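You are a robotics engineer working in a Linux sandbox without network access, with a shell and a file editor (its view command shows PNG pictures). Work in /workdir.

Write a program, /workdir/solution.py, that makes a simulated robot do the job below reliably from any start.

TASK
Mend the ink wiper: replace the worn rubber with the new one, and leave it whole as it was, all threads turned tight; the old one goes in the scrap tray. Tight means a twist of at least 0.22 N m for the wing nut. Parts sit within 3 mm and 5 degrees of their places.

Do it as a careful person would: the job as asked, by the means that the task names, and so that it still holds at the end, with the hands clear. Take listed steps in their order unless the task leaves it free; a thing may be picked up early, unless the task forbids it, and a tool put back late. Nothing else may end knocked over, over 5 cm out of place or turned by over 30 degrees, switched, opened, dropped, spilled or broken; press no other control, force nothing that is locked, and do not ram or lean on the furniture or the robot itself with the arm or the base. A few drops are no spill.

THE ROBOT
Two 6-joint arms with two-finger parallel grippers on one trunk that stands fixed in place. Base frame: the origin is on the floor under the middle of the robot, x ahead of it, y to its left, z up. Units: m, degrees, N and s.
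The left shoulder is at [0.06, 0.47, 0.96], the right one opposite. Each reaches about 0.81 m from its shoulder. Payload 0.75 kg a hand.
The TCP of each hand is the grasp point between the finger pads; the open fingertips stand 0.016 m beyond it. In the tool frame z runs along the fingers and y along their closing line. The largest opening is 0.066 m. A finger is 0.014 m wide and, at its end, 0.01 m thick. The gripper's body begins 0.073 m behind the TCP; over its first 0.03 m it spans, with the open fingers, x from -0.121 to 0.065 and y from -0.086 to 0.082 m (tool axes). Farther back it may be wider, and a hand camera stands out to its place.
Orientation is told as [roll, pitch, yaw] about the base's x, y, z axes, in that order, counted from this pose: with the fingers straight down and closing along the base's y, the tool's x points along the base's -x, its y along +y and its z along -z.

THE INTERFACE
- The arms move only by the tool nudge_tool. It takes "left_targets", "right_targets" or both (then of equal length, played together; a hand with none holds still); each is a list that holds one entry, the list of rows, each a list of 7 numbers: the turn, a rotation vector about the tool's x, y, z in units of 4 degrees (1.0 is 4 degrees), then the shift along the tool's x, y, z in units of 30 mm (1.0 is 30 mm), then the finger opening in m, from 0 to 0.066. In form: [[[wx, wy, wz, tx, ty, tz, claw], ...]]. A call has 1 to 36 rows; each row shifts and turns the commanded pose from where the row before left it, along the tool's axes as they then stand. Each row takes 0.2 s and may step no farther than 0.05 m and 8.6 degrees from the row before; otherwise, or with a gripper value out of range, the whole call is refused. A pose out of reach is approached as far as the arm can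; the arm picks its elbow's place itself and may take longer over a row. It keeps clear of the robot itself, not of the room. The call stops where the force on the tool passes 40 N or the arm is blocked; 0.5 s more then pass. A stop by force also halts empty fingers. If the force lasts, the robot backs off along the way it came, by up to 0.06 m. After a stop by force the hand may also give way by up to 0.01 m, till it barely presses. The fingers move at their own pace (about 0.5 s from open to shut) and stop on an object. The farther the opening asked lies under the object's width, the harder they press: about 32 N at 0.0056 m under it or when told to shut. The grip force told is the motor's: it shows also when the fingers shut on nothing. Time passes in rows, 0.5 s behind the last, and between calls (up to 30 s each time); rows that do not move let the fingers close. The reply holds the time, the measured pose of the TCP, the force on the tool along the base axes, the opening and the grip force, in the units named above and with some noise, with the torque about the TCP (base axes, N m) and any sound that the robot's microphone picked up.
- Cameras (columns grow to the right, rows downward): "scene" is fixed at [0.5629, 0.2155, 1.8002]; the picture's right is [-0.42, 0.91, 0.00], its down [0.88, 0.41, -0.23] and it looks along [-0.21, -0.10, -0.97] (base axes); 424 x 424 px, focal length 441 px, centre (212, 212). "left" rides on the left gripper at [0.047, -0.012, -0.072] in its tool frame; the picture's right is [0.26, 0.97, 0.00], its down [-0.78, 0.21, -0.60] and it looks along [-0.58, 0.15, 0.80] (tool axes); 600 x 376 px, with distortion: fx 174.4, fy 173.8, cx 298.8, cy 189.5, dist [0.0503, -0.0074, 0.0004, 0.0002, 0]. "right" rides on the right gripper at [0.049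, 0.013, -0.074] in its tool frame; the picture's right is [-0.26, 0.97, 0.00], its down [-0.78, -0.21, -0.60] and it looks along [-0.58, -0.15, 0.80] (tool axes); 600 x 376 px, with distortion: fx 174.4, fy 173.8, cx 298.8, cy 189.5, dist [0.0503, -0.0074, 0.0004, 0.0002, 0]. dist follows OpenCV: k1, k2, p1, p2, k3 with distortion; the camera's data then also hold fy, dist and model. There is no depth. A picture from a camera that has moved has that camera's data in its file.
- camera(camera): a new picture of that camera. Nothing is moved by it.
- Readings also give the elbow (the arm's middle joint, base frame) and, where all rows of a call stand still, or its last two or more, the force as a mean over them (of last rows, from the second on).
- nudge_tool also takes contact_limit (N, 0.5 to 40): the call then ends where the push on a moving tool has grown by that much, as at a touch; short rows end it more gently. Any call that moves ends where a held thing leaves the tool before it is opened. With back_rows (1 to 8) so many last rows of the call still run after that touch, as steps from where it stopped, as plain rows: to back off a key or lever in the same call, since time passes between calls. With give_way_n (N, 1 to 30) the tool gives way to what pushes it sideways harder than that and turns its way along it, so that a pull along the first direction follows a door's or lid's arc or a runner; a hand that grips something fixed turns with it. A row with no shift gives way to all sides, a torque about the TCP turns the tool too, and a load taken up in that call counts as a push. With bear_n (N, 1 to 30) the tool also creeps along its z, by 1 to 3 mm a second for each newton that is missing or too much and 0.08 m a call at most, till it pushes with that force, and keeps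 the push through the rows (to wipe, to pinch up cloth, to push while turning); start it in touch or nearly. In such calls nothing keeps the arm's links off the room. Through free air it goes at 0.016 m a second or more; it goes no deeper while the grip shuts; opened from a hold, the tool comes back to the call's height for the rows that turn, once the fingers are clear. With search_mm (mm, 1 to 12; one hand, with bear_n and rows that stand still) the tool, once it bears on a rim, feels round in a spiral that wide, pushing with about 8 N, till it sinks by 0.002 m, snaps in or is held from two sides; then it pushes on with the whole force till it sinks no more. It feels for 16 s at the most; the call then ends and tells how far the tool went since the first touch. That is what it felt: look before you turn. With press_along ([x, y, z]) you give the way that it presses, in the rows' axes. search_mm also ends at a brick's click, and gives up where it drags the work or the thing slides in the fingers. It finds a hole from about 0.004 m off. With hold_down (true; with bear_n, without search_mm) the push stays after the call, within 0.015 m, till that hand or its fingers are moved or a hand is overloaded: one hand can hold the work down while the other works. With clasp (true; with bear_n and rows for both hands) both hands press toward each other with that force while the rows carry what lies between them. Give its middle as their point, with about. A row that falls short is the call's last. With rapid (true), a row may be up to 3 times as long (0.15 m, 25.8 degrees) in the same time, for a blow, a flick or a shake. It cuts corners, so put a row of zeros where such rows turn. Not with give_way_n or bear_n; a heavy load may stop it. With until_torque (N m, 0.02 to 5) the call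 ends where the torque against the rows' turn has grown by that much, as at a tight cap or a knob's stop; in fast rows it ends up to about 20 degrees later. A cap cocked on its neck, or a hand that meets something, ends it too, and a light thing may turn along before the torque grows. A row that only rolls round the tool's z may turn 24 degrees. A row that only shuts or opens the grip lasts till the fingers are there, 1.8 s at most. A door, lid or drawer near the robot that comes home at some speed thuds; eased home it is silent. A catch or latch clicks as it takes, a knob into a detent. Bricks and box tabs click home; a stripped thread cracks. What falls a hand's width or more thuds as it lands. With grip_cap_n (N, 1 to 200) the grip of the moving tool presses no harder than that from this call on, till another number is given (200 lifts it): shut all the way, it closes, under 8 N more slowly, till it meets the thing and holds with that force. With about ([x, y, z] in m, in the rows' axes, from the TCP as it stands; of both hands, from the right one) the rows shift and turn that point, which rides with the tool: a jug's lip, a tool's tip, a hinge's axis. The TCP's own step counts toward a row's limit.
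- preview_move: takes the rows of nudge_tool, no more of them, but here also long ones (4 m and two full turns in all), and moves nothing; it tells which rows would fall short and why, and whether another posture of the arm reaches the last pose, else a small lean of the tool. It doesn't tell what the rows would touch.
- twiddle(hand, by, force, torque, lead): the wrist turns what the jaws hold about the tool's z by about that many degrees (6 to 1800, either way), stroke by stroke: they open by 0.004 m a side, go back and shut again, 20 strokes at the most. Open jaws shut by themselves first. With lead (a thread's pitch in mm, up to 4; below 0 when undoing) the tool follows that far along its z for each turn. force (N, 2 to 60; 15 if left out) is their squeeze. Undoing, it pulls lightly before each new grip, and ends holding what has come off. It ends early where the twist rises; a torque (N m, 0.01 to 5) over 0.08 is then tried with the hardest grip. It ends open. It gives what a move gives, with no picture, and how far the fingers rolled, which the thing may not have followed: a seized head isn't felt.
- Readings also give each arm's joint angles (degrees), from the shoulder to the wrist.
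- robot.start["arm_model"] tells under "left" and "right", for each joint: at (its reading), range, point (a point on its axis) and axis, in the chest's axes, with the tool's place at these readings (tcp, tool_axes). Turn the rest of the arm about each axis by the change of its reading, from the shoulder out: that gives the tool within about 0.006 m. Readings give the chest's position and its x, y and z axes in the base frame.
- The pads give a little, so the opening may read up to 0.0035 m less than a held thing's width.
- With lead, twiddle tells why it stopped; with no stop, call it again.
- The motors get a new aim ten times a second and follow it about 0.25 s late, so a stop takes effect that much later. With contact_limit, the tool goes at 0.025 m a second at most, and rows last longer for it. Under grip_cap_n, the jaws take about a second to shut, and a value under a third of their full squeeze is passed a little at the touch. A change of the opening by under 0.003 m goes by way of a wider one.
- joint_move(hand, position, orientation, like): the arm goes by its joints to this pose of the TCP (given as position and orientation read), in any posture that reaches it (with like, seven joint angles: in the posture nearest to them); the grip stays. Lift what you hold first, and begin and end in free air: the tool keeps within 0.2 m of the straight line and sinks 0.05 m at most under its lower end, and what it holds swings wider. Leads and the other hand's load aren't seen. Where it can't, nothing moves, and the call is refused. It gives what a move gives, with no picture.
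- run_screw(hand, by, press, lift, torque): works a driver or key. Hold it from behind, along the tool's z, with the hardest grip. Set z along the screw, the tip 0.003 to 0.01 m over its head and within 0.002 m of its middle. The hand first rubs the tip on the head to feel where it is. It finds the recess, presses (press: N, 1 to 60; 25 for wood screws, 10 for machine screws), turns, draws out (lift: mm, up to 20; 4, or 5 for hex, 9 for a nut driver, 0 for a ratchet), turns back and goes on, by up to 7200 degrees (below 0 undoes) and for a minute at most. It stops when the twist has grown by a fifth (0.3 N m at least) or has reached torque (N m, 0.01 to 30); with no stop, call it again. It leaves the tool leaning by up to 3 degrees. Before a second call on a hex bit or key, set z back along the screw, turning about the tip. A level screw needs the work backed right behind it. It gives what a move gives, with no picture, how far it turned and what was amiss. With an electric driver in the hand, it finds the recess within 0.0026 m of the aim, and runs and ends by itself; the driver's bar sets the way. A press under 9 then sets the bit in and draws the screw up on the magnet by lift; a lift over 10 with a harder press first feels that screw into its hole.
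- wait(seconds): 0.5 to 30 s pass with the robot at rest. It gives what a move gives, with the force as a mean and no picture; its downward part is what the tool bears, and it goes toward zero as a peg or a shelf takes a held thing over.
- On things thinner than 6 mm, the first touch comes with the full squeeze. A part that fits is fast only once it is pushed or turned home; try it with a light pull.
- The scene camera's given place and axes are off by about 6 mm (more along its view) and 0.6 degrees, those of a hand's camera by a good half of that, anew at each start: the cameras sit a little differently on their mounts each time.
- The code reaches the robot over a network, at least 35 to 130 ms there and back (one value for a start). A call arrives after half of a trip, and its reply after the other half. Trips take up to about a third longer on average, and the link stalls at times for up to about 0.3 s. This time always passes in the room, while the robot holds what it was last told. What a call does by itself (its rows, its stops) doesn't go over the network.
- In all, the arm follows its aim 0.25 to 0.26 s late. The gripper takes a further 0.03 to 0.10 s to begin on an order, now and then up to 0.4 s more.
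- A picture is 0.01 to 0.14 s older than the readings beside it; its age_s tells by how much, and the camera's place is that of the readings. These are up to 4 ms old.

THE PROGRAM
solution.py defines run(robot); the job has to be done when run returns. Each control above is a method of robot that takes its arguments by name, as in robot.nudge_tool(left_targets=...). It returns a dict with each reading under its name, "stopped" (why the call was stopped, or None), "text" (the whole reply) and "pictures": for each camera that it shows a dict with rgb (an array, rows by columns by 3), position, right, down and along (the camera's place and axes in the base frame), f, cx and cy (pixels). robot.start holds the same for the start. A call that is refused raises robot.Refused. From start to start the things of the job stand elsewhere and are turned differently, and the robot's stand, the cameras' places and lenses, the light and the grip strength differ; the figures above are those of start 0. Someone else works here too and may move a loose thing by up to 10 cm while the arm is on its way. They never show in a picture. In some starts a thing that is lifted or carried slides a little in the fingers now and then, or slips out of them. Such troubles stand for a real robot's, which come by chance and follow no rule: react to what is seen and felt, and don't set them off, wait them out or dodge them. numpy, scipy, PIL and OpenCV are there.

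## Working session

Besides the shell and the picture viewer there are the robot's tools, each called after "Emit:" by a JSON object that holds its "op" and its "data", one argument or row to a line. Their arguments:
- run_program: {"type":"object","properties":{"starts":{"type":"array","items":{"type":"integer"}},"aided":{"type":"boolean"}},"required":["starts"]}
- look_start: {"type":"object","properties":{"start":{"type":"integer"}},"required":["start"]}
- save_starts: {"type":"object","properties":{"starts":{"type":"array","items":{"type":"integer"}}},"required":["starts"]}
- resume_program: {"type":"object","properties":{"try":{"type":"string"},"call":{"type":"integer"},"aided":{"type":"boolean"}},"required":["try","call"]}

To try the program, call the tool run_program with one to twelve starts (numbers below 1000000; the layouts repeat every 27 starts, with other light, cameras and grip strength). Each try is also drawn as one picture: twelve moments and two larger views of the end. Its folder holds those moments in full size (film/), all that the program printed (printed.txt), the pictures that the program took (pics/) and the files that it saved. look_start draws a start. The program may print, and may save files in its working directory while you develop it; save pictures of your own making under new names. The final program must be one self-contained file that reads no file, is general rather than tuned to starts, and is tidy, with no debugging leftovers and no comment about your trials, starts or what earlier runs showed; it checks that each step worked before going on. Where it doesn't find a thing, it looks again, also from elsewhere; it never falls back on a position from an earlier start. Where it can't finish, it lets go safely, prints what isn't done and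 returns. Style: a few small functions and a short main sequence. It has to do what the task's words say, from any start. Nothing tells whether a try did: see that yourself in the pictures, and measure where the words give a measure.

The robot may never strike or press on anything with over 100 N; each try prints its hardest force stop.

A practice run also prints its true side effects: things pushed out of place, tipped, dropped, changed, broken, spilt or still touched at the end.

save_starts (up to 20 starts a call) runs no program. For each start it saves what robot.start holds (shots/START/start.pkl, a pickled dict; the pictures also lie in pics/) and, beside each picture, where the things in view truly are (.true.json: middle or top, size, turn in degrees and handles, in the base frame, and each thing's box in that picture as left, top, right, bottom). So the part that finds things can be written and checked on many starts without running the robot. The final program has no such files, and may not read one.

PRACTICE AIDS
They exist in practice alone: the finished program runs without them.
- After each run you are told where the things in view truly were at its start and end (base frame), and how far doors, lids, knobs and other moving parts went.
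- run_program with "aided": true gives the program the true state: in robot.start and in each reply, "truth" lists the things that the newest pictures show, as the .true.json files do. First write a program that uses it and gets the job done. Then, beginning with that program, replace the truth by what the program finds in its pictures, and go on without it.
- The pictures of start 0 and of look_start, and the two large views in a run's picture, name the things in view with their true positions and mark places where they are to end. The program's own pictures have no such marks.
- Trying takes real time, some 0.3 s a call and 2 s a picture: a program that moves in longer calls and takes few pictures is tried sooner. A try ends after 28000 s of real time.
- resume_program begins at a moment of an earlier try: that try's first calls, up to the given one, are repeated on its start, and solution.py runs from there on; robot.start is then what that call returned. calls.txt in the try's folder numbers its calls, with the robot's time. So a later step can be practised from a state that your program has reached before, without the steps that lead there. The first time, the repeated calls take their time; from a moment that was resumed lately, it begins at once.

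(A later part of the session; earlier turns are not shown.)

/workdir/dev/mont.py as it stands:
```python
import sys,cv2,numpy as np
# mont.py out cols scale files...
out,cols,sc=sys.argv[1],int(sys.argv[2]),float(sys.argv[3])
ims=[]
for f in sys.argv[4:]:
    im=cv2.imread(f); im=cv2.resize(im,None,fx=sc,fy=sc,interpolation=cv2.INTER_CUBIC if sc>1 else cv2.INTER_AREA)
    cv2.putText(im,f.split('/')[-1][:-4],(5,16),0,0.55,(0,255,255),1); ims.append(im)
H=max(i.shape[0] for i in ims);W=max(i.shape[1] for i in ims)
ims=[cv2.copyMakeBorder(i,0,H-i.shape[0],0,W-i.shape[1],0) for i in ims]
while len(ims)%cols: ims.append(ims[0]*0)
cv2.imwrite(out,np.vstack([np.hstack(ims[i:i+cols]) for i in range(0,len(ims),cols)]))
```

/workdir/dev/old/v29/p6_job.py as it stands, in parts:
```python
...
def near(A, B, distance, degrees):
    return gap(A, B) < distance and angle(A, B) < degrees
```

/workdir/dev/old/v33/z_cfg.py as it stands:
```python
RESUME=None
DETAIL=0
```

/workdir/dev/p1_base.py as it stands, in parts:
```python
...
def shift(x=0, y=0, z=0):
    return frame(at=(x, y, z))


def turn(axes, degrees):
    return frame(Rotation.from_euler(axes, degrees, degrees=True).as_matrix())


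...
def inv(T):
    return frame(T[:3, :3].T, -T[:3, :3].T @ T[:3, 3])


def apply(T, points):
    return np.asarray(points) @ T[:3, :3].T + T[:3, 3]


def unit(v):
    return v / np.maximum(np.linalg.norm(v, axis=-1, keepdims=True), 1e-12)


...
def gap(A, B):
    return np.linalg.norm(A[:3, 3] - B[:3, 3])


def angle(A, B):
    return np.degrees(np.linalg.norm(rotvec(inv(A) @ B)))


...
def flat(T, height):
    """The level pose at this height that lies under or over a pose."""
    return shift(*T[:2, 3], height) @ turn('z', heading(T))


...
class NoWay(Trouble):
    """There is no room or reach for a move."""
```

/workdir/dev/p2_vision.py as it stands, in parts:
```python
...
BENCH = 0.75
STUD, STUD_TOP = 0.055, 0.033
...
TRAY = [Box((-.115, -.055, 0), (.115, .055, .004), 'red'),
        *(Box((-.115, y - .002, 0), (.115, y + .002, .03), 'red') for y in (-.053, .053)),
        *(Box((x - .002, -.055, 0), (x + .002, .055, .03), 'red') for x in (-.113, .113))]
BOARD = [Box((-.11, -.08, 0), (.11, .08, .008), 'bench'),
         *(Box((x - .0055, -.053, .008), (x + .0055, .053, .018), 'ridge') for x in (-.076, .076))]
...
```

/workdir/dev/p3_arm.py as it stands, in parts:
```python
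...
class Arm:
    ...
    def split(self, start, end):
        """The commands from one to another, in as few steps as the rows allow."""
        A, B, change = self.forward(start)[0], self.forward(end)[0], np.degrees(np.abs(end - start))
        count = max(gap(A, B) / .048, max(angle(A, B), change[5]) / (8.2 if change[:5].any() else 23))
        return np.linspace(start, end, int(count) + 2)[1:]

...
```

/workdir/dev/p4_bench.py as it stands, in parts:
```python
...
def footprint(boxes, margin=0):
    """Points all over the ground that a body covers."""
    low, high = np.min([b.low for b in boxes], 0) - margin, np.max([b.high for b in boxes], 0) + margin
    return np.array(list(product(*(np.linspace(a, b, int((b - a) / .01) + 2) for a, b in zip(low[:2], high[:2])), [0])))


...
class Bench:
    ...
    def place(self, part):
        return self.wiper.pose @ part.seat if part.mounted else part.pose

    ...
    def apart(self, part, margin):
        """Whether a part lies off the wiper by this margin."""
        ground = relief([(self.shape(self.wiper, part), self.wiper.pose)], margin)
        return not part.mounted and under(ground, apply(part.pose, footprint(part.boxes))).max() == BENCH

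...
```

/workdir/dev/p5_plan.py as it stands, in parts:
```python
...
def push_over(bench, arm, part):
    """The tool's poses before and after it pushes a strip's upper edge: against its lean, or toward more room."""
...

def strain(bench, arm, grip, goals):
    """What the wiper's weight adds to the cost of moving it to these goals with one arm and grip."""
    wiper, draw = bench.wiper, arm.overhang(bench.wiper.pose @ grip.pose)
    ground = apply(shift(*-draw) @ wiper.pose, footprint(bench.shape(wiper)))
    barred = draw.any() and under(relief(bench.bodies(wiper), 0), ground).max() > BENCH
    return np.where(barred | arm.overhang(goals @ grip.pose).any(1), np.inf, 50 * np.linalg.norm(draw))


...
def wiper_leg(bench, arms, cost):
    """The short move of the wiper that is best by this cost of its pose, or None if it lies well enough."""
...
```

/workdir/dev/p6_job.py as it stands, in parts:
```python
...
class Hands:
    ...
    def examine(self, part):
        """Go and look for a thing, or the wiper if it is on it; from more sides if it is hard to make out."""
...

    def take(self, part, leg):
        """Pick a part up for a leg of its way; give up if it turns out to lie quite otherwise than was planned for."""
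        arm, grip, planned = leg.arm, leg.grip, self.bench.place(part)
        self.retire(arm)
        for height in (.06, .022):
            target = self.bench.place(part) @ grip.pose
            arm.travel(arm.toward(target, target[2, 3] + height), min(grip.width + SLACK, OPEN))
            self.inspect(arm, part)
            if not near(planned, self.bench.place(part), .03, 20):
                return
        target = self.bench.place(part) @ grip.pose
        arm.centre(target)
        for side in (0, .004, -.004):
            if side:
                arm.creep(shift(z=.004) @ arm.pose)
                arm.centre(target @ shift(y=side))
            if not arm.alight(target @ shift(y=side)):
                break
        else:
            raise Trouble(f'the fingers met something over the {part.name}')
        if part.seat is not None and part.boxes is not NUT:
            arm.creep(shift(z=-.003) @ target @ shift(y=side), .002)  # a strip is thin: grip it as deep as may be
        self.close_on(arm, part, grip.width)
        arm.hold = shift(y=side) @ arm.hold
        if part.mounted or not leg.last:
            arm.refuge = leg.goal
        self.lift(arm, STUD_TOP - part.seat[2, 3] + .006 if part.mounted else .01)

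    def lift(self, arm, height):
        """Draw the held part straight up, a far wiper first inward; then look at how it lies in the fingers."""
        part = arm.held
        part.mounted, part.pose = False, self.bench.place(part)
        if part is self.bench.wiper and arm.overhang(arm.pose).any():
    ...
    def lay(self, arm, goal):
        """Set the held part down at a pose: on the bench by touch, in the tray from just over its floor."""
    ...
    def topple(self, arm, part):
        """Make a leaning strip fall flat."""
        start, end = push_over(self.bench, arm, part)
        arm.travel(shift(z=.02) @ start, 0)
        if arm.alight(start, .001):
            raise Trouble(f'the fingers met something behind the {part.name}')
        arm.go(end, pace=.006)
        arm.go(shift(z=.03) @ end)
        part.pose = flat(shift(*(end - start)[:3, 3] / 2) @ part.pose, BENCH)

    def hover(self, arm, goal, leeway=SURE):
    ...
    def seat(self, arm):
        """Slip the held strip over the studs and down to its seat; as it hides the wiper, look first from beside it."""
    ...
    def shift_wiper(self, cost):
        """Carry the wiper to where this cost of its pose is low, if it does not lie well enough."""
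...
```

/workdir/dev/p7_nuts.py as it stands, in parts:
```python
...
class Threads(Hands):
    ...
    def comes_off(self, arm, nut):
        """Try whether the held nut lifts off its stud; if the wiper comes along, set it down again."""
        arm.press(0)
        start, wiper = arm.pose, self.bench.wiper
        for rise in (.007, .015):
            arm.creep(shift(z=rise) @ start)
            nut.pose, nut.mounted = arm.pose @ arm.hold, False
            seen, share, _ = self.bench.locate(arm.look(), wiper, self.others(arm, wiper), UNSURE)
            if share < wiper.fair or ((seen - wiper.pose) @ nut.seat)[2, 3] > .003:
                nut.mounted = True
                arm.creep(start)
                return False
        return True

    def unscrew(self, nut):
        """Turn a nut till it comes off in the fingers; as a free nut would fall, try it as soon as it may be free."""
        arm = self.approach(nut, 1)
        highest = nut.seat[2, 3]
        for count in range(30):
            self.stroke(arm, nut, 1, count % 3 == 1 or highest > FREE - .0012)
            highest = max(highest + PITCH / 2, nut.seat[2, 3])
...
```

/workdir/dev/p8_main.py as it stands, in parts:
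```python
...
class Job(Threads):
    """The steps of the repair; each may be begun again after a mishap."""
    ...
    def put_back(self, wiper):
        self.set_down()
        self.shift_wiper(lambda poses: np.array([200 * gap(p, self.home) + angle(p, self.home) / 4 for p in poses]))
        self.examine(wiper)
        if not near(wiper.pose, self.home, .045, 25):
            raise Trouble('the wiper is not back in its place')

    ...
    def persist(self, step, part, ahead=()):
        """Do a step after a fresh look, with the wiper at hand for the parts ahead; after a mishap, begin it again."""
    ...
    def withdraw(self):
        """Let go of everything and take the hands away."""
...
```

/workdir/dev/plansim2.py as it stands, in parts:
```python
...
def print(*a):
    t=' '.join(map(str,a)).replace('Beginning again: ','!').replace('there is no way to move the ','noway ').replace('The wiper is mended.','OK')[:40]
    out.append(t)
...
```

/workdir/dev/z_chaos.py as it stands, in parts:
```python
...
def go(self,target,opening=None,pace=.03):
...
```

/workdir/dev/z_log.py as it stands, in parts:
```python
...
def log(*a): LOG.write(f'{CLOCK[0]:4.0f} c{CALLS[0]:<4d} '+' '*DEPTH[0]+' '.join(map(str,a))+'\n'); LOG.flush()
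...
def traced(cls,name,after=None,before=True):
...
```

View /workdir/dev/m0.png

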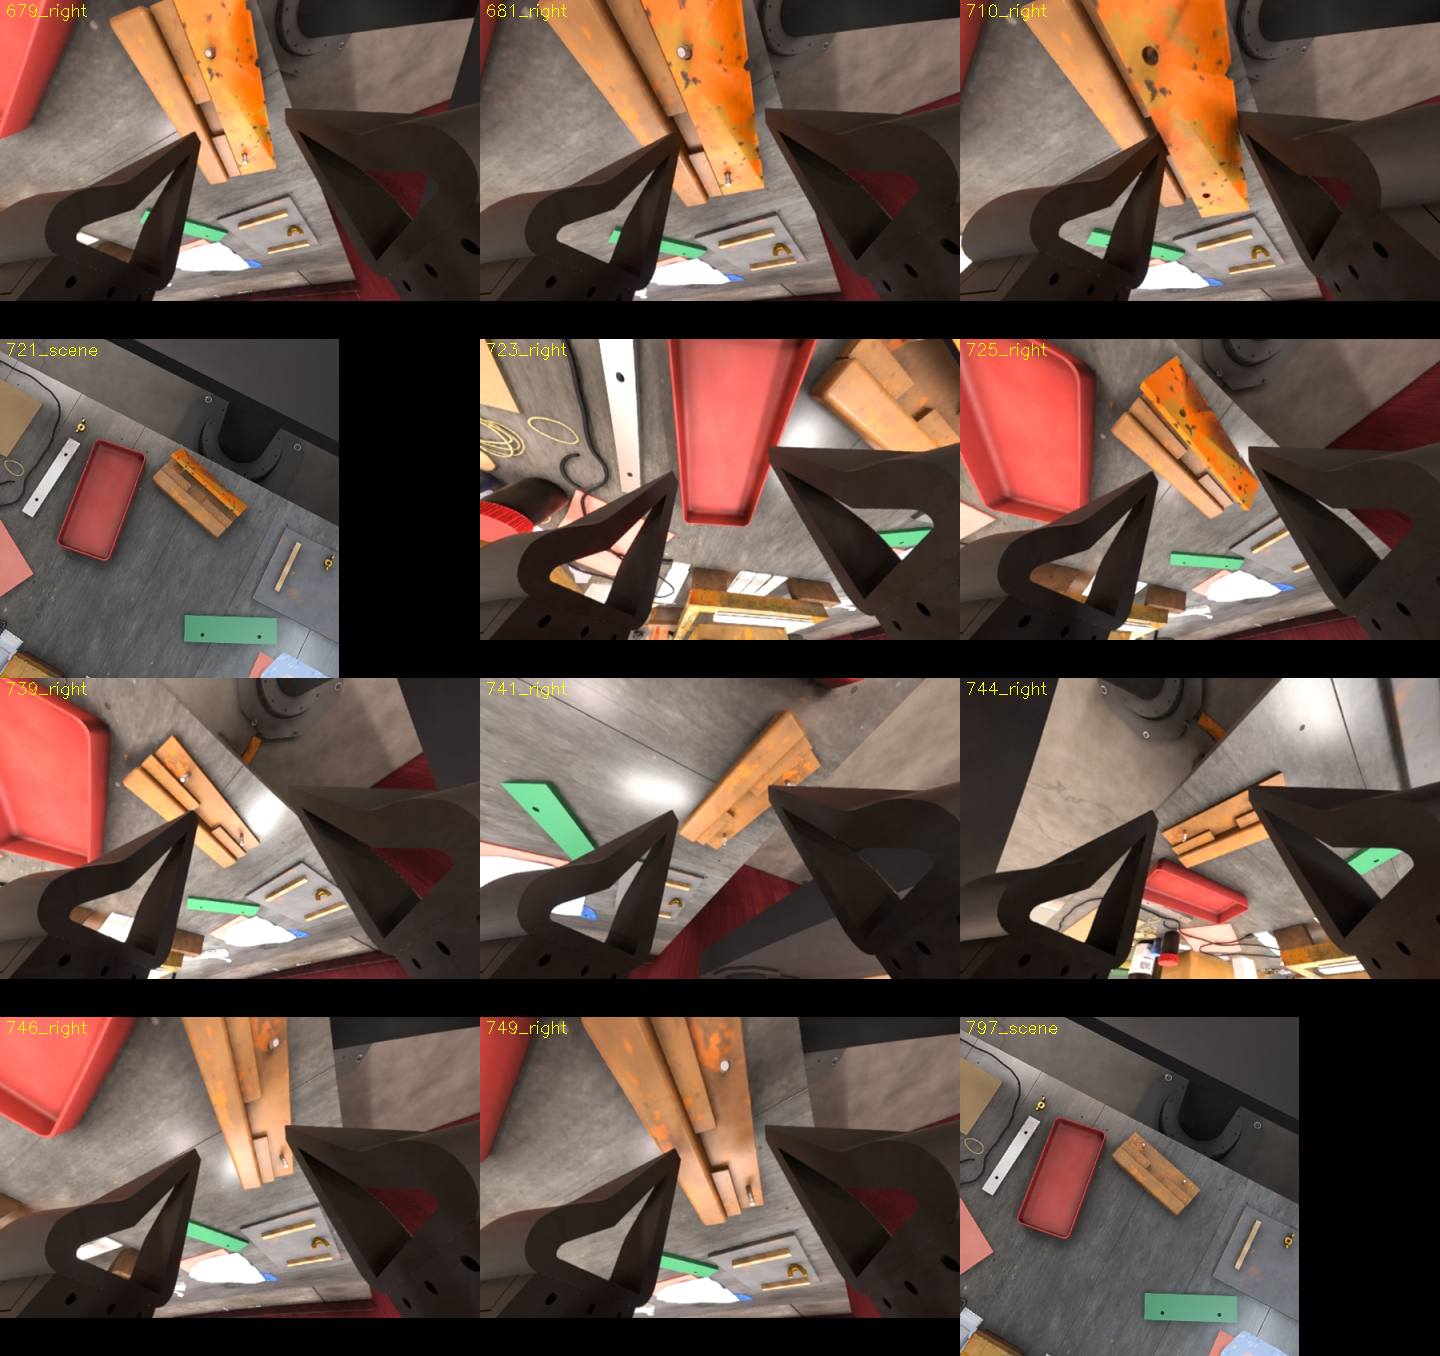

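```bash
cd /workdir/runs/047_start1034/pics; ls | grep png | sort -n | tr '\n' ' ' | sed 's/.png//g; s/_left/L/g; s/_right/R/g; s/_scene/S/g' | cut -c1-3000; echo; cd /workdir/dev; cat mkdev.sh; cat z_log.py | head -80; cat z_force.py; cat z_cfg.py
```

```text
000L 000R 000S 006S 010L 012L 014L 015L 022R 024R 026R 027R 031S 032S 034R 037R 039R 041R 074R 107R 139R 149R 189R 199R 216R 223R 234R 238R 239R 261R 264S 266R 268R 270R 272R 294R 328R 355R 386R 396R 408R 416R 426R 429R 430R 449R 452S 454R 456R 458R 486R 505R 508S 510R 512R 514R 516R 518R 549R 575R 578S 580L 582L 584L 605L 610L 612L 614L 622L 637L 653L 668L 685L 705L 725L 745L 781L 797L 823S 826L 859S 861L 864L 866L 891L 895L 897L 899L 905L 916L 928L 939L 945L 957L 969L 979L 987L 997L 1018S 1037L 1040L 1042L 1070L 1075L 1077L 1079L 1087L 1100L 1115L 1128L 1137L 1148L 1158L 1170L 1185L 1199L 1241S 1243L 1246L 1248L 1279L 1283L 1285L 1287L 1296S 1317L 1319L 1321L 1356L 1361L 1363L 1365L 1372L 1387L 1397L 1409L 1421L 1435L 1446L 1462L 1475L 1490L 1532S 1534R 1538L 1540L 1572L 1585S 1587R 1589R 1591R 1610R 1633L 1636L 1638L 1656L 1661L 1663L 1665L 1673L 1698L 1701S 1703R 1706R 1708R 1735R 1739R 1741R 1743R 1751R 1776R 1779S 1781R 1783R 1785R 1805R 1808R 1810R 1815R 1824R 1834R 1847R 1849R 1853L 1855L 1860L 1868L 1897L 1913L 1933L 1952L 1975L 1997L 1999L 2001L 2041S 2043R 2045R 2047R 2065R 2068R 2070R 2077R 2086R 2095R 2108R 2110R 2112R 2114R 2119R 2127R 2162R 2188R 2215R 2238R 2245R 2275R 2290R 2292R 2294R 2345S 2347R 2349R 2351R 2354S 2356R 2358R 2360R 2380R 2398R 

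#!/bin/bash
# usage: mkdev.sh [resume state file or -] [detail 0/1] [extra files]
cd /workdir/dev; r=${1:--}; [ "$r" = - ] && echo "RESUME=None" > z_cfg.py || echo "RESUME='/workdir/runs/$r'" > z_cfg.py; echo "DETAIL=${2:-0}" >> z_cfg.py
./mk.sh p1_base.py p2_vision.py p2b_fingers.py p2c_nut.py p3_arm.py p4_bench.py p5_plan.py p6_job.py p7_nuts.py p8_main.py z_cfg.py z_log.py "${@:3}"; python lint.py
# ---- development logging (not part of the final program)
import pickle, functools, time as _time, traceback
np.set_printoptions(suppress=True,linewidth=220,precision=1)
LOG=open('log.txt','w'); DEPTH=[0]; J=[None]; SHOTS=[]; SENDS=[]; CALLS=[0]; TRUTH={}; LAST=[None]; CLOCK=[0]
def six(T): return np.r_[T[:3,3]*1000,np.degrees(rotvec(T))].round(1)
def log(*a): LOG.write(f'{CLOCK[0]:4.0f} c{CALLS[0]:<4d} '+' '*DEPTH[0]+' '.join(map(str,a))+'\n'); LOG.flush()
def nm(x): return f'{x.arm.side} g{x.grip.cost:.1f}' if isinstance(x,Leg) else x.side if isinstance(x,Arm) else x.name+('' if x.boxes is not NUT else str(int(x.seat[0,3]>0))) if isinstance(x,Part) else f'g{x.cost:.1f}' if isinstance(x,Grip) else str(x) if isinstance(x,(int,float,bool)) else getattr(x,'__name__','')
def tpose(t):
    dy={'wiper handle':None,'worn rubber':.0115,'new rubber':.0115}.get(t['name'],0)
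    return shift(*t['centre'])@turn('z',t['yaw'])@shift(y=dy or 0)
def trs(*names): return ' '.join(f"{t['name'].split()[0]}{(np.array(t['centre'])*1000).round(1)}y{t.get('yaw')}t{t.get('tilt')}" for n in names for t in TRUTH.get(n,[]))
class Spy:
    def __init__(s,r): s.r=r; s.start=SAVED['start'] if RESUME else r.start; s.Refused=r.Refused
    def __getattr__(s,k):
        f=getattr(s.r,k)
        def g(**kw):
            CALLS[0]+=1; rep=f(**kw); LAST[0]=rep; CLOCK[0]=rep.get('t',CLOCK[0])
            if rep.get('truth'):
                for n in {t['name'] for t in rep['truth']}: TRUTH[n]=[t for t in rep['truth'] if t['name']==n]
            if rep.get('stopped'): log('STOP',rep['stopped'][:110])
            for l in rep.get('text','').split('\n'):
                if 'sound' in l or 'heard' in l: log('SOUND',l[:100])
            return rep
        return g
def traced(cls,name,after=None,before=True):
    f=getattr(cls,name)
    @functools.wraps(f)
    def g(self,*a,**k):
        if before: log(name,*[nm(x) for x in a]); DEPTH[0]+=1
        try: r=f(self,*a,**k)
        except Trouble as e:
            if not getattr(e,'told',0): log('TROUBLE',e); e.told=1
            raise
        finally: DEPTH[0]-=before
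        if after: log(name,'->',after(self,r,*a))
        return r
    setattr(cls,name,g)
for n in 'survey take topple lay seat examine unscrew start_nut run_down tighten approach poise free_hands'.split(): traced(Job,n)
_persist=Job.persist
def persist(self,step,part,ahead=()):
    J[0]=self; STEP[0]+=1
    if RESUME and STEP[0]==1:
        for p,q in zip(self.bench.parts,SAVED['first']): p.pose=q
    if STEP[0]==2: FIRST.extend(p.pose for p in self.bench.parts)
    if RESUME and STEP[0]<SAVED['step']: return
    if RESUME and STEP[0]==SAVED['step']:
        for p,d in zip(self.bench.parts,SAVED['parts']): p.__dict__.update(d)
        for a,d in zip(self.arms,SAVED['arms']): a.__dict__.update(d)
        self.bench.edge=SAVED['edge']; CALLS[0]=SAVED['call']
    pickle.dump(dict(step=STEP[0],call=CALLS[0],edge=self.bench.edge,first=FIRST,start={k:v for k,v in self.robot.start.items() if k!='truth'},parts=[{k:getattr(p,k) for k in('pose','seat','mounted','lost')} for p in self.bench.parts],arms=[{k:getattr(a,k) for k in('skew','offset','bias','mount','adrift','command','opening','q','read','width')} for a in self.arms]),open(f'state{CALLS[0]}.pkl','wb'))
    log('=====',step.__name__,nm(part)); return _persist(self,step,part,ahead)
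Job.persist=persist
STEP=[0]; FIRST=[]; SAVED=pickle.load(open(RESUME,'rb')) if RESUME else None
def plain(x): return [plain(y) for y in x] if isinstance(x,(list,tuple)) else {k:plain(v) for k,v in x.items()} if isinstance(x,dict) else x
FIT=[None]
_fe,_fn=fit_edges,fit_nut
def fit_edges(*a,**k): f=_fe(*a,**k); FIT.append(f); return f
def fit_nut(*a,**k): f=_fn(*a,**k); FIT.append(f); return f
def best():
    fs=[f for f in FIT if f]; FIT.clear()
    if not fs: return ''
    f=max(fs,key=lambda f:f.share*f.count); return f's{f.share:.2f} n{f.count:.0f} k{len(fs)}'
_locate=Bench.locate
def locate(self,view,part,others,*a):
    FIT.clear(); SHOTS[-1]['fits'].append(('locate',part.name,self.shape(part),part.pose,others,view.pose))
    f=_locate(self,view,part,others,*a); p=f.pose; k=len(FIT); FIT.clear()
    SHOTS[-1]['found'].append((self.shape(part),p,view.pose)); log('locate',nm(part),six(inv(part.pose)@p),f's{f.share:.2f} n{f.count:.0f} k{k}',*([six(p)[[0,1,2,5]],trs(part.name)] if part is not self.wiper else [])); return f
Bench.locate=locate
_regard=Job.regard
def regard(self,arm,view):
    FIT.clear(); h=arm.hold; SHOTS[-1]['fits'].append(('regard',arm.held.name,self.bench.shape(arm.held),arm.pose@h,self.others(arm,arm.held),view.pose))
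    try: _regard(self,arm,view)
    finally:
        SHOTS[-1]['found'].append((self.bench.shape(arm.held),arm.pose@arm.hold,view.pose))
        log('regard',six(inv(h)@arm.hold),best(),'rel',six(inv(self.bench.wiper.pose)@arm.pose@arm.hold),'true',rel(arm.held))
Job.regard=regard
def rel(part):
    if 'wiper handle' not in TRUTH or part.name not in TRUTH: return ''
    w=TRUTH['wiper handle'][0]; W=shift(*w['centre'][:2],BENCH)@turn('z',w['yaw'])@shift(y=-.02375)
    return ' '.join(f"{six(inv(W)@tpose(t))[[0,1,2,5]]}t{t['tilt']}" for t in TRUTH[part.name])
_wm=wiper_moves
def wiper_moves(bench,arms):
    g,o,c=_wm(bench,arms)
    return g,o,c
HANDLE_GRIPS_ALL=HANDLE_GRIPS
_holds=holds
def holds(arms,poses,grips,heights):
    t=_holds(arms,poses,grips,heights)
    if FORCE[0] and any(g.cost>=20 for g in grips):
        t=t+np.array([np.inf if g.cost<21 else -10 for _ in arms for g in grips])
    return t
FORCE=[True]
_un=Job.unscrew
def unscrew(self,nut):
    self.approach(nut,1); raise KeyboardInterrupt
Job.unscrew=unscrew
RESUME=None
DETAIL=1
```

View /workdir/runs/047_start1034/film.png

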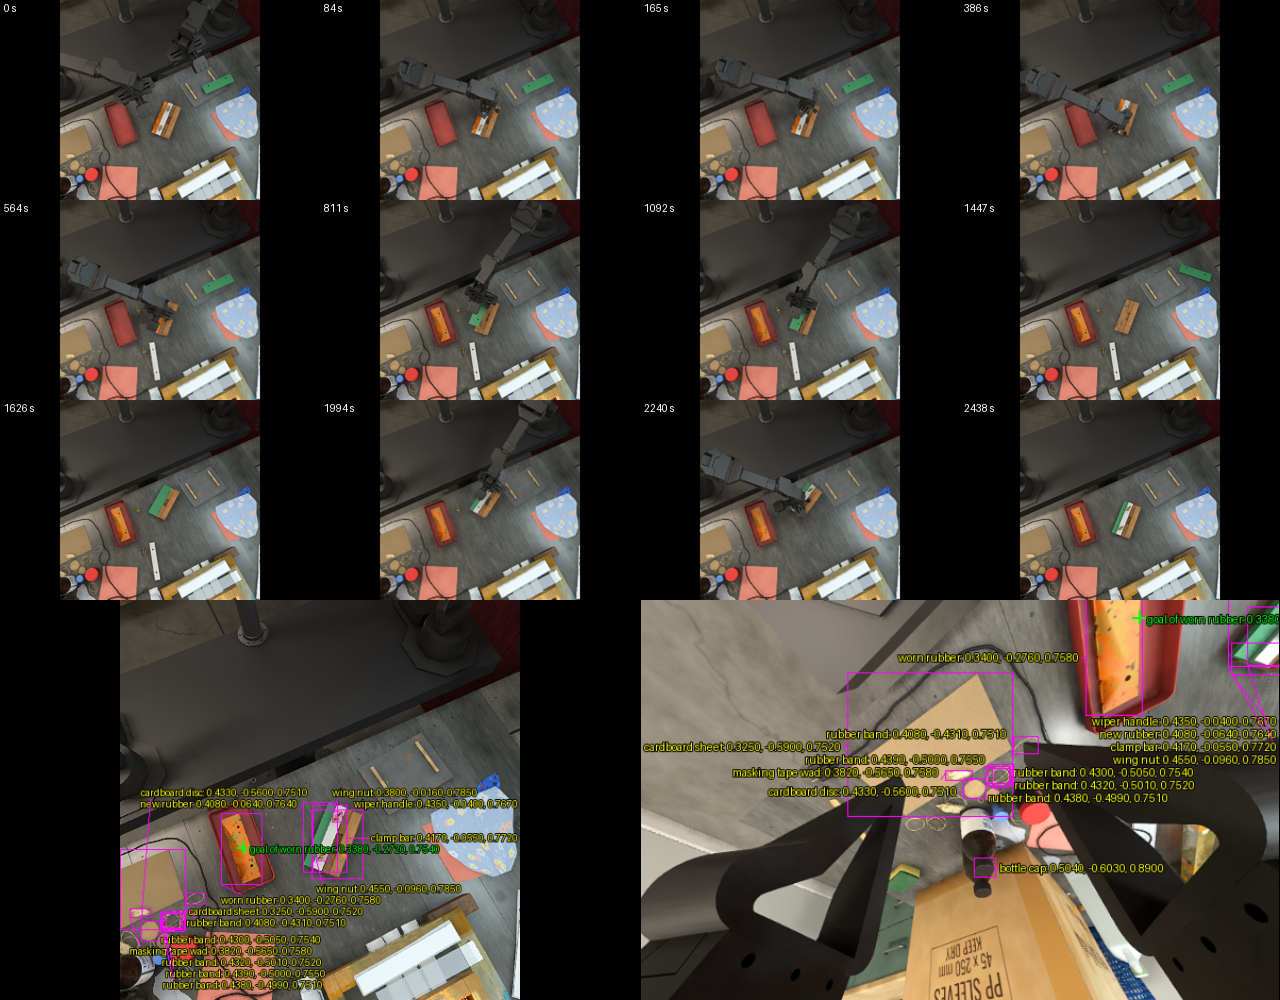

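```bash
cd /workdir/runs/047_start1034/pics; python /workdir/dev/mont.py /workdir/dev/m0.png 3 0.85 605_left.png 610_left.png 614_left.png 622_left.png 637_left.png 685_left.png 891_left.png 897_left.png 905_left.png 1661_left.png 1665_left.png 1673_left.png
```

```text
(no output)
```

View /workdir/dev/m0.png

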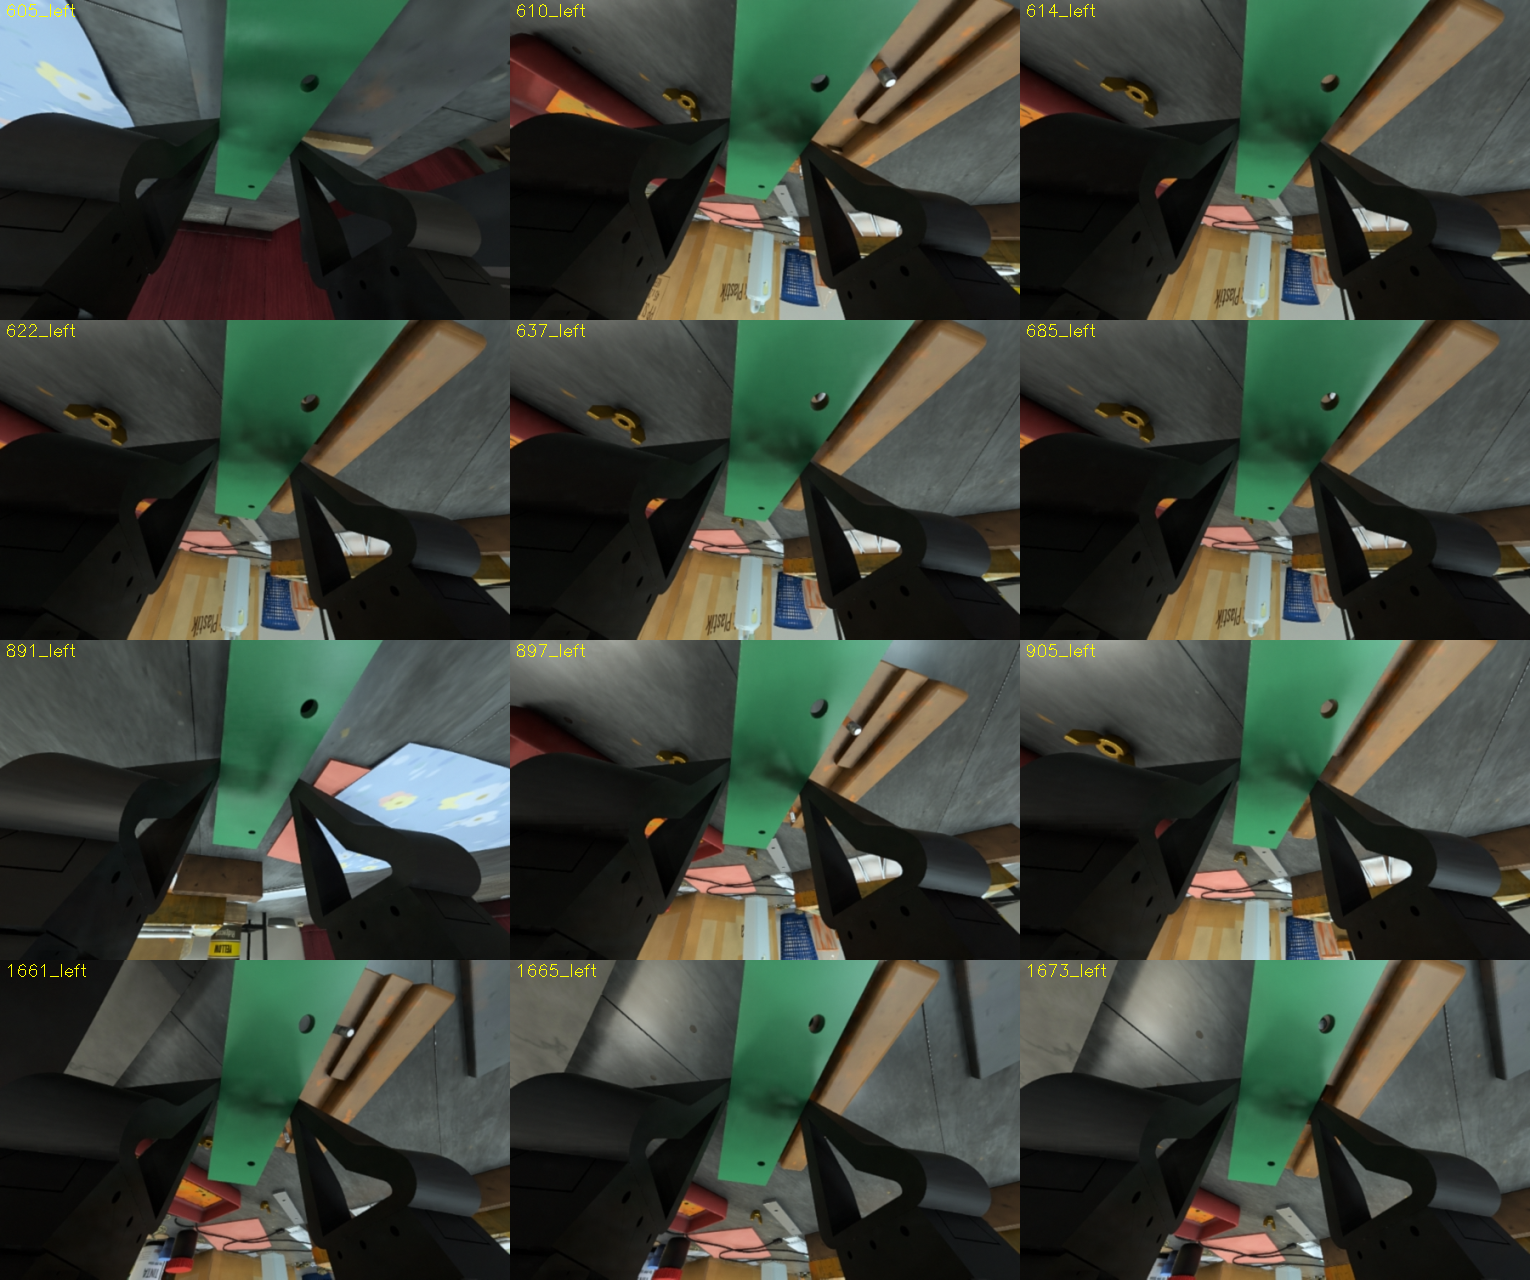

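```bash
cd /workdir/runs/047_start1028; python - <<'P'
import os
pics=sorted([p for p in os.listdir('pics') if p.endswith('png') and not p.startswith('000')],key=lambda p:int(p.split('_')[0]))
cams=[l.split() for l in open('calls.txt') if 'camera' in l]
print(len(pics),len(cams))
for p,c in zip(pics,cams):
    if 660<int(p.split('_')[0])<750: print(p,c)
P
sed -n '655,690p' calls.txt | tr '\n' ';'; cd /workdir/dev; sed -n 80,200p z_log.py; grep -n "^HANDLE\|^WORN\|^NEW\|^STUD\|^BED\|^THICK\|^BAR\|^TRAY\|^BENCH\|STUD_TOP" -A1 p2_vision.py | head -40
```

```text
189 189
670_right.png ['621', '739.4', 's', 'camera']
673_scene.png ['624', '743.7', 's', 'camera']
675_right.png ['626', '747.9', 's', 'camera']
677_right.png ['628', '750.9', 's', 'camera']
679_right.png ['630', '754.6', 's', 'camera']
681_right.png ['632', '756.6', 's', 'camera']
710_right.png ['661', '781.0', 's', 'camera']
721_scene.png ['671', '795.3', 's', 'camera']
723_right.png ['673', '799.4', 's', 'camera']
725_right.png ['675', '802.4', 's', 'camera']
739_right.png ['689', '821.9', 's', 'camera']
741_right.png ['691', '830.1', 's', 'camera']
744_right.png ['693', '840.4', 's', 'camera']
746_right.png ['695', '851.2', 's', 'camera']
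749_right.png ['698', '854.6', 's', 'camera']
655 776.8 s nudge_tool;656 777.6 s nudge_tool;657 778.4 s nudge_tool;658 779.2 s nudge_tool;659 780.1 s nudge_tool;660 780.9 s nudge_tool;661 781.0 s camera;662 784.1 s nudge_tool;663 785.2 s nudge_tool;664 786.1 s nudge_tool;665 786.9 s nudge_tool;666 787.9 s nudge_tool;667 789.0 s nudge_tool;668 790.4 s nudge_tool;669 794.3 s nudge_tool;670 795.1 s joint_move;671 795.3 s camera;672 799.3 s nudge_tool;673 799.4 s camera;674 802.2 s nudge_tool;675 802.4 s camera;676 806.8 s nudge_tool;677 808.0 s nudge_tool;678 808.9 s nudge_tool;679 809.7 s nudge_tool;680 810.6 s nudge_tool;681 811.4 s nudge_tool;682 812.2 s nudge_tool;683 813.1 s nudge_tool;684 813.9 s nudge_tool;685 817.4 s nudge_tool;686 818.8 s nudge_tool;687 820.1 s nudge_tool;688 821.8 s nudge_tool;689 821.9 s camera;690 830.0 s nudge_tool;    return ' '.join(f"{six(inv(W)@tpose(t))[[0,1,2,5]]}t{t['tilt']}" for t in TRUTH[part.name])
traced(Job,'size_up',lambda s,r,arm,nut,*d: f'{six(nut.seat)[[2,5]]} fit z {(FIT[-1].pose[2,3]-BENCH)*1000:.1f} s{FIT[-1].share:.2f} true {rel(nut)}',False)
traced(Job,'wind',lambda s,r,arm,nut,*a: f'{r} roll {arm.roll:.0f} z {nut.seat[2,3]*1000:.1f} w{arm.width*1000:.1f} T{arm.reply[arm.side+"_torque"][2]} F{arm.reply[arm.side+"_wrist_force"]}',False)
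traced(Job,'close_on',lambda s,r,arm,*a: f'w{arm.width*1000:.1f}',False) if 0 else None
traced(Job,'comes_off',lambda s,r,arm,nut: f'{r} {six(inv(s.bench.wiper.pose)@nut.pose)} true {rel(nut)}',False)
traced(Bench,'relate',lambda s,r,v,p: f'{p.mounted} {six(inv(s.wiper.pose)@p.pose)} true {rel(p)}',False)
traced(Job,'perch',lambda s,r,arm,stud: f'{r} hold {six(inv(arm.hold))}',False)
traced(Job,'let_go',lambda s,r,arm: '',False)
_let=Job.let_go
def let_go(self,arm):
    log('release lead',round(arm.roll-np.degrees(arm.command[5]),2),'T',arm.reply[arm.side+'_torque'][2],'F',arm.reply[arm.side+'_wrist_force'],'w',arm.width); _let.__wrapped__(self,arm)
Job.let_go=let_go
_close=Job.close_on
def close_on(self,arm,part,width):
    try: _close(self,arm,part,width)
    finally:
        if not (part.boxes is NUT and part.mounted and width>.01 and arm.held): log('closed',f'w{arm.width*1000:.1f}',six(inv(self.bench.place(part))@arm.pose)[:3])
Job.close_on=close_on
_creep=Arm.creep
def creep(self,target,pace=.003):
    z=self.pose[2,3]; r=_creep(self,target,pace); log('creep',f'{(z-BENCH)*1000:.1f}>{(self.pose[2,3]-BENCH)*1000:.1f} of {(target[2,3]-BENCH)*1000:.1f}','TOUCH' if r else '',(self.miss(target)*(1000,1000,57)).round(1),f'tilt{np.degrees(np.arccos(min(1,self.pose[:3,2]@target[:3,2]))):.1f} b{np.degrees(self.bias[1:3]).round(2).tolist()}'); return r
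Arm.creep=creep
_look=Arm.look
def look(self):
    v=_look(self); SHOTS.append(dict(call=CALLS[0],side=self.side,tool=self.pose,mount=self.mount,width=self.width,fits=[],found=[],truth=LAST[0].get('truth'))); return v
Arm.look=look
_fm=find_mount
def find_mount(shots,told):
    m,s=_fm(shots,told); log('mount',six(inv(told)@m),round(s,2)); return m,s
traced(Job,'true_up',lambda s,r,w: ' '.join(f'{six(frame(a.skew,a.offset))}' for a in s.arms)+f' board {six(s.bench.board.pose)[[0,1,5]]} {trs("spares board")} edge {s.bench.edge:.3f}',False)
_wl=wiper_leg
def wiper_leg(bench,arms,cost):
    r=_wl(bench,arms,cost)
    if r: log('wiper_leg',nm(r.arm),nm(r.grip),six(inv(bench.wiper.pose)@r.goal))
    return r
_nl=next_leg
def next_leg(bench,arms,part,park=False,*a):
    if a: log('tight spots')
    r=_nl(bench,arms,part,park,*a); log('leg',nm(r.arm),nm(r.grip),six(r.goal)[[0,1,2,5]],r.last); return r
_upd=Bench.update
def update(self,view,parts):
    old=[p.pose for p in parts]; m=_upd(self,view,parts)
    for p,o in zip(parts,old):
        if p.pose is not o: log('update',nm(p),six(p.pose)[[0,1,2,5]],trs(p.name))
    if m: log('missing',*map(nm,m))
    return m
Bench.update=update
_send=Arm.send
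def send(self,commands,opening=None,**o):
    r=_send(self,commands,opening,**o); import sys
    SENDS.append(dict(call=CALLS[0],t=CLOCK[0],by=sys._getframe(1).f_code.co_name,side=self.side,command=self.command,q=self.q,J=self.forward(self.q)[1],F=self.reply[self.side+'_wrist_force'],T=self.reply[self.side+'_torque'],load=self.load,sag=self.sag(self.q),bias=self.bias.copy(),z=self.pose[2,3],held=self.held.name if self.held else ''))
    if DETAIL and self.pose[2,3]<BENCH+.065 and J[0]:
        import sys; w=TRUTH['wiper handle'][0]
        log('  .',sys._getframe(1).f_code.co_name,((self.pose[:3,3]-(0,0,BENCH))*1000).round(1),'lean',(self.pose[:2,2]*57.3).round(1),f'r{self.roll:.0f} w{self.width*1000:.0f} lead',np.degrees(self.command-self.q).round(2).tolist(),'F',self.reply[self.side+'_wrist_force'],'W',(np.array(w['centre'])*1000).round(1),w['yaw'],w['tilt'])
    return r
Arm.send=send
_run=run
def run(robot):
    t=_time.time()
    try: _run(Spy(robot))
    except KeyboardInterrupt: pass
    except Exception: log(traceback.format_exc()[-900:]); print('crashed')
    log('END real',round(_time.time()-t)); pickle.dump(plain(SHOTS),open('shots.pkl','wb')); pickle.dump(SENDS,open('sends.pkl','wb'))
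5:BENCH = 0.75
6:STUD, STUD_TOP = 0.055, 0.033
7:BED, THICK = 0.010, 0.008
8-SEATED, FREE, PITCH = 0.026, 0.032, 0.001  # a nut's height when tight and when off its thread
9:HANDLE = [Box((-.09, -.0135, 0), (.09, .031, BED), 'wood'),
10-          Box((-.09, .014, BED), (-.02, .031, .018), 'wood'),
--
13:          *(Box((x - .003, -.003, BED), (x + .003, .003, STUD_TOP), 'stud') for x in (-STUD, STUD))]
14:WORN = [Box((-.09, -.0365, 0), (.09, .0135, THICK), 'worn')]
15:NEW = [Box((-.09, -.0365, 0), (.09, .0135, THICK), 'new', hole=.0035)]
16:BAR = [Box((-.09, -.013, 0), (.09, .013, THICK), 'steel', hole=.0035)]
17-NUT = [Box((-.016, -.016, 0), (.016, .016, .02), 'nut')]
--
19:TRAY = [Box((-.115, -.055, 0), (.115, .055, .004), 'red'),
20-        *(Box((-.115, y - .002, 0), (.115, y + .002, .03), 'red') for y in (-.053, .053)),
```

```bash
cd /workdir/dev; sed -n 9,13p p2_vision.py; cat sub.py; python - <<'P'
import re
s=open('p6_job.py').read()
def rep(s,a,b):
    assert s.count(a)==1,(a,s.count(a)); return s.replace(a,b)
s=rep(s,'''    def take(self, part, leg):
        """Pick a part up for a leg of its way; give up if it turns out to lie quite otherwise than was planned for."""
''','''    def seize(self, part, leg):
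        """Grip a part for a leg of its way, unless it turns out to lie quite otherwise than was planned for."""
''')
s=rep(s,'''            if not near(planned, self.bench.place(part), .03, 20):
                return
''','''            if not near(planned, self.bench.place(part), .03, 20):
                return False
''')
s=rep(s,'''        self.lift(arm, STUD_TOP - part.seat[2, 3] + .006 if part.mounted else .01)

    def lift(self, arm, height):
        """Draw the held part straight up, a far wiper first inward; then look at how it lies in the fingers."""
        part = arm.held
''','''        return True

    def take(self, part, leg):
        """Grip a part and draw it straight up, a far wiper first inward; then look at how it lies in the fingers."""
        if not self.seize(part, leg):
            return
        arm, height = leg.arm, STUD_TOP - part.seat[2, 3] + .006 if part.mounted else .01
''')
s=rep(s,'''        """Make a leaning strip fall flat."""
        start, end = push_over(self.bench, arm, part)
''','''        """Make a leaning strip fall flat, but never over the bench's edge."""
        start, end = push_over(self.bench, arm, part)
        push = (end - start)[:3, 3]
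        if end[0, 3] + push[0] / 2 < self.bench.edge:
            return self.draw_off(part, -unit(push))
''')
s=rep(s,'''        part.pose = flat(shift(*(end - start)[:3, 3] / 2) @ part.pose, BENCH)
''','''        part.pose = flat(shift(*push / 2) @ part.pose, BENCH)

    def draw_off(self, part, way):
        """Slide the wiper this way from under a strip that leans on it."""
        wiper = self.bench.wiper
        self.examine(wiper)
        leg = wiper_leg(self.bench, self.arms, distance_cost(shift(*.06 * way) @ wiper.pose))
        if not leg or self.bench.apart(part, .005):
            raise NoWay(f'the {part.name} leans too near the edge of the bench')
        if self.seize(wiper, leg):
            leg.arm.go(shift(z=.004) @ leg.goal @ inv(leg.arm.hold), pace=.006)
            part.pose = flat(part.pose, BENCH)
            self.lay(leg.arm, leg.goal)
''')
open('p6_job.py','w').write(s)
s=open('p5_plan.py').read()
s=rep(s,'''def strain(bench''','''def distance_cost(goal):
    """A cost of the wiper's poses that grows with how far they are off a goal."""
    return lambda poses: np.array([200 * gap(pose, goal) + angle(pose, goal) / 4 for pose in poses])


def strain(bench''')
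open('p5_plan.py','w').write(s)
s=open('p8_main.py').read()
s=rep(s,'''self.shift_wiper(lambda poses: np.array([200 * gap(p, self.home) + angle(p, self.home) / 4 for p in poses]))''','''self.shift_wiper(distance_cost(self.home))''')
open('p8_main.py','w').write(s)
P
grep -n "lift(" p*.py z_*.py simhook.py plansim2.py; sed -n '/def seize/,/def lay/p' p6_job.py; cat z_chaos.py | head -40
```

```text
HANDLE = [Box((-.09, -.0135, 0), (.09, .031, BED), 'wood'),
          Box((-.09, .014, BED), (-.02, .031, .018), 'wood'),
          Box((.02, .014, BED), (.09, .031, .018), 'wood'),
          Box((-.09, .031, 0), (.09, .061, .028), 'wood', radius=.005),
          *(Box((x - .003, -.003, BED), (x + .003, .003, STUD_TOP), 'stud') for x in (-STUD, STUD))]
def sub(f,*pairs):
    s=open(f).read()
    for a,b in pairs:
        assert s.count(a)>=1,(f,a)
        s=s.replace(a,b)
    open(f,'w').write(s)
def between(f,a,b,new):
    s=open(f).read(); i=s.index(a); j=s.index(b,i) if b else len(s)
    open(f,'w').write(s[:i]+new+s[j:])
    def seize(self, part, leg):
        """Grip a part for a leg of its way, unless it turns out to lie quite otherwise than was planned for."""
        arm, grip, planned = leg.arm, leg.grip, self.bench.place(part)
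        self.retire(arm)
        for height in (.06, .022):
            target = self.bench.place(part) @ grip.pose
            arm.travel(arm.toward(target, target[2, 3] + height), min(grip.width + SLACK, OPEN))
            self.inspect(arm, part)
            if not near(planned, self.bench.place(part), .03, 20):
                return False
        target = self.bench.place(part) @ grip.pose
        arm.centre(target)
        for side in (0, .004, -.004):
            if side:
                arm.creep(shift(z=.004) @ arm.pose)
                arm.centre(target @ shift(y=side))
            if not arm.alight(target @ shift(y=side)):
                break
        else:
            raise Trouble(f'the fingers met something over the {part.name}')
        if part.seat is not None and part.boxes is not NUT:
            arm.creep(shift(z=-.003) @ target @ shift(y=side), .002)  # a strip is thin: grip it as deep as may be
        self.close_on(arm, part, grip.width)
        arm.hold = shift(y=side) @ arm.hold
        if part.mounted or not leg.last:
            arm.refuge = leg.goal
        return True

    def take(self, part, leg):
        """Grip a part and draw it straight up, a far wiper first inward; then look at how it lies in the fingers."""
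        if not self.seize(part, leg):
            return
        arm, height = leg.arm, STUD_TOP - part.seat[2, 3] + .006 if part.mounted else .01
        part.mounted, part.pose = False, self.bench.place(part)
        if part is self.bench.wiper and arm.overhang(arm.pose).any():
            arm.go(shift(*-arm.overhang(arm.pose), .004) @ arm.pose, pace=.008)
        arm.creep(shift(z=height) @ arm.pose)
        self.regard(arm, arm.look())

    def lay(self, arm, goal):
# ---- practice only: let strips fall on purpose, to try the recovery
RNG=[None]; DROPS={}
_go=Arm.go
def go(self,target,opening=None,pace=.03):
    p=self.held
    if RNG[0] is None: RNG[0]=np.random.default_rng(int(abs(self.read[0,3])*1e6))
    if p and p.seat is not None and p.boxes is not NUT and J[0] and DROPS.get(p.name,0)<{'worn rubber':3,'new rubber':2,'clamp bar':1}[p.name]:
        b=J[0].bench; A,B=self.pose,target
        for part in RNG[0].permutation(np.linspace(.1,1,10)):
            P=blend(A,B,part); H=P@self.hold; pts=apply(H,footprint(p.boxes))
            over=np.mean(under(relief([(b.shape(b.wiper),b.wiper.pose),(TRAY[1:],b.tray.pose)],0),pts)>BENCH+.005)
            if H[2,3]>BENCH+.045 and over>.08 and pts[:,0].mean()>b.edge+.02 and RNG[0].random()<.12:
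                DROPS[p.name]=DROPS.get(p.name,0)+1
                _go(self,P,None,pace); log('CHAOS drop',p.name,six(inv(b.wiper.pose)@self.pose@self.hold))
                hold=self.hold; self.grip(min(self.width+.006,OPEN)); self.grip(0); self.held,self.hold=p,hold; self.adrift=True
                raise Trouble('dropped on purpose')
    _go(self,target,opening,pace)
Arm.go=go
```

```bash
cd /workdir/dev; cat > z_res.py <<'P'
# ---- practice only: begin in the middle of an earlier try
traced(Job,'draw_off')
def _run(robot):
    job=Job(robot); b=job.bench; J[0]=job
    for p in (b.worn,b.bar,*b.nuts): p.mounted=False
    W=shift(.384,-.022,BENCH)@turn('z',-104)@shift(y=-.02375)
    b.wiper.pose=W; b.wiper.lost=False
    b.worn.pose=W@shift(0,-.003,.028)@turn('x',45)
    b.bar.pose=shift(.46,-.32,BENCH)@turn('z',0); b.bar.lost=True
    b.nuts[0].pose=shift(.38,.272,BENCH+.008); b.nuts[1].pose=shift(.368,-.3,BENCH)
    b.board.pose=shift(.432,.28,BENCH)@turn('z',-89)
    b.edge=min(apply(p,footprint(x))[:,0].min() for p,x in ((b.board.pose,BOARD),(shift(.481,-.182)@turn('z',-81+90),TRAY)))
    log('edge',b.edge)
    job.persist(job.true_up,b.wiper)
    job.home=shift(.485,.014,BENCH)@turn('z',-114)@shift(y=-.02375)
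    job.persist(job.remove,b.worn,ahead=[b.worn,b.new,b.bar,*b.nuts])
    job.persist(job.fit,b.new,ahead=[b.new,b.bar,*b.nuts])
    job.withdraw()
P
./mkdev.sh - 0 z_res.py; cat lg.sh
```

```text
undefined set()
unused [] []
#!/bin/bash
# usage: lg.sh run_start from to [width] [exclude-regex]
awk '{$1=$1};1' /workdir/runs/$1/log.txt | sed -E 's/ d\[[^]]*\]//; s/ b\[[^]]*\]//; s/ +/ /g; s/\[ /[/g; s/ \]/]/g; s/\.([] ])/\1/g' | sed -E "s#^(c?[0-9]+) c([0-9]+)#\1 c\2 #" | cut -d" " -f2- | awk -v a=$2 -v b=$3 '{c=substr($1,2)+0} c>=a && c<=b' | grep -vE "${5:-XXXX}" | cut -c1-${4:-150}
```

Emit:
{"op": "resume_program", "data": {
  "try": "047_start1028",
  "call": 670,
  "aided": true
}}

```text
start 1028: the program ran to its end; ended at 792 s after 0 calls; force stops 0; side effects: none; picture: runs/048_start1028/film.png
truly, at the start (base frame, m): wiper handle middle [0.485, 0.014, 0.767], turned -114.0 degrees; new rubber middle [0.527, 0.165, 0.761], turned 179.0 degrees; clamp bar middle [0.463, 0.024, 0.772], turned -114.0 degrees; wing nut middle [0.486, 0.074, 0.785], turned -114.0 degrees; wing nut middle [0.441, -0.026, 0.785], turned -114.0 degrees; worn rubber middle [0.453, 0.029, 0.764], turned -114.0 degrees; tray top [0.481, -0.182, 0.754], turned -81.0 degrees; spares board middle [0.432, 0.28, 0.759], turned -89.0 degrees; scrap tray middle [0.481, -0.182, 0.765], turned -81.0 degrees
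truly, at the end (base frame, m): wiper handle middle [0.503, 0.003, 0.767], turned -126.0 degrees; new rubber middle [0.593, 0.16, 0.775], turned -62.0 degrees; clamp bar middle [0.484, 0.016, 0.772], turned -126.0 degrees; wing nut middle [0.516, 0.061, 0.785], turned -126.0 degrees; wing nut middle [0.451, -0.028, 0.785], turned -126.0 degrees; worn rubber middle [0.474, 0.023, 0.764], turned -126.0 degrees; tray top [0.481, -0.182, 0.754], turned -81.0 degrees; cardboard sheet middle [0.425, -0.54, 0.752], turned -90.0 degrees; rubber band middle [0.508, -0.381, 0.751], turned -90.0 degrees; masking tape wad middle [0.544, -0.579, 0.759], turned -138.0 degrees; spares board middle [0.431, 0.28, 0.759], turned -89.0 degrees; cord offcut middle [0.561, -0.382, 0.752]
crashed
```

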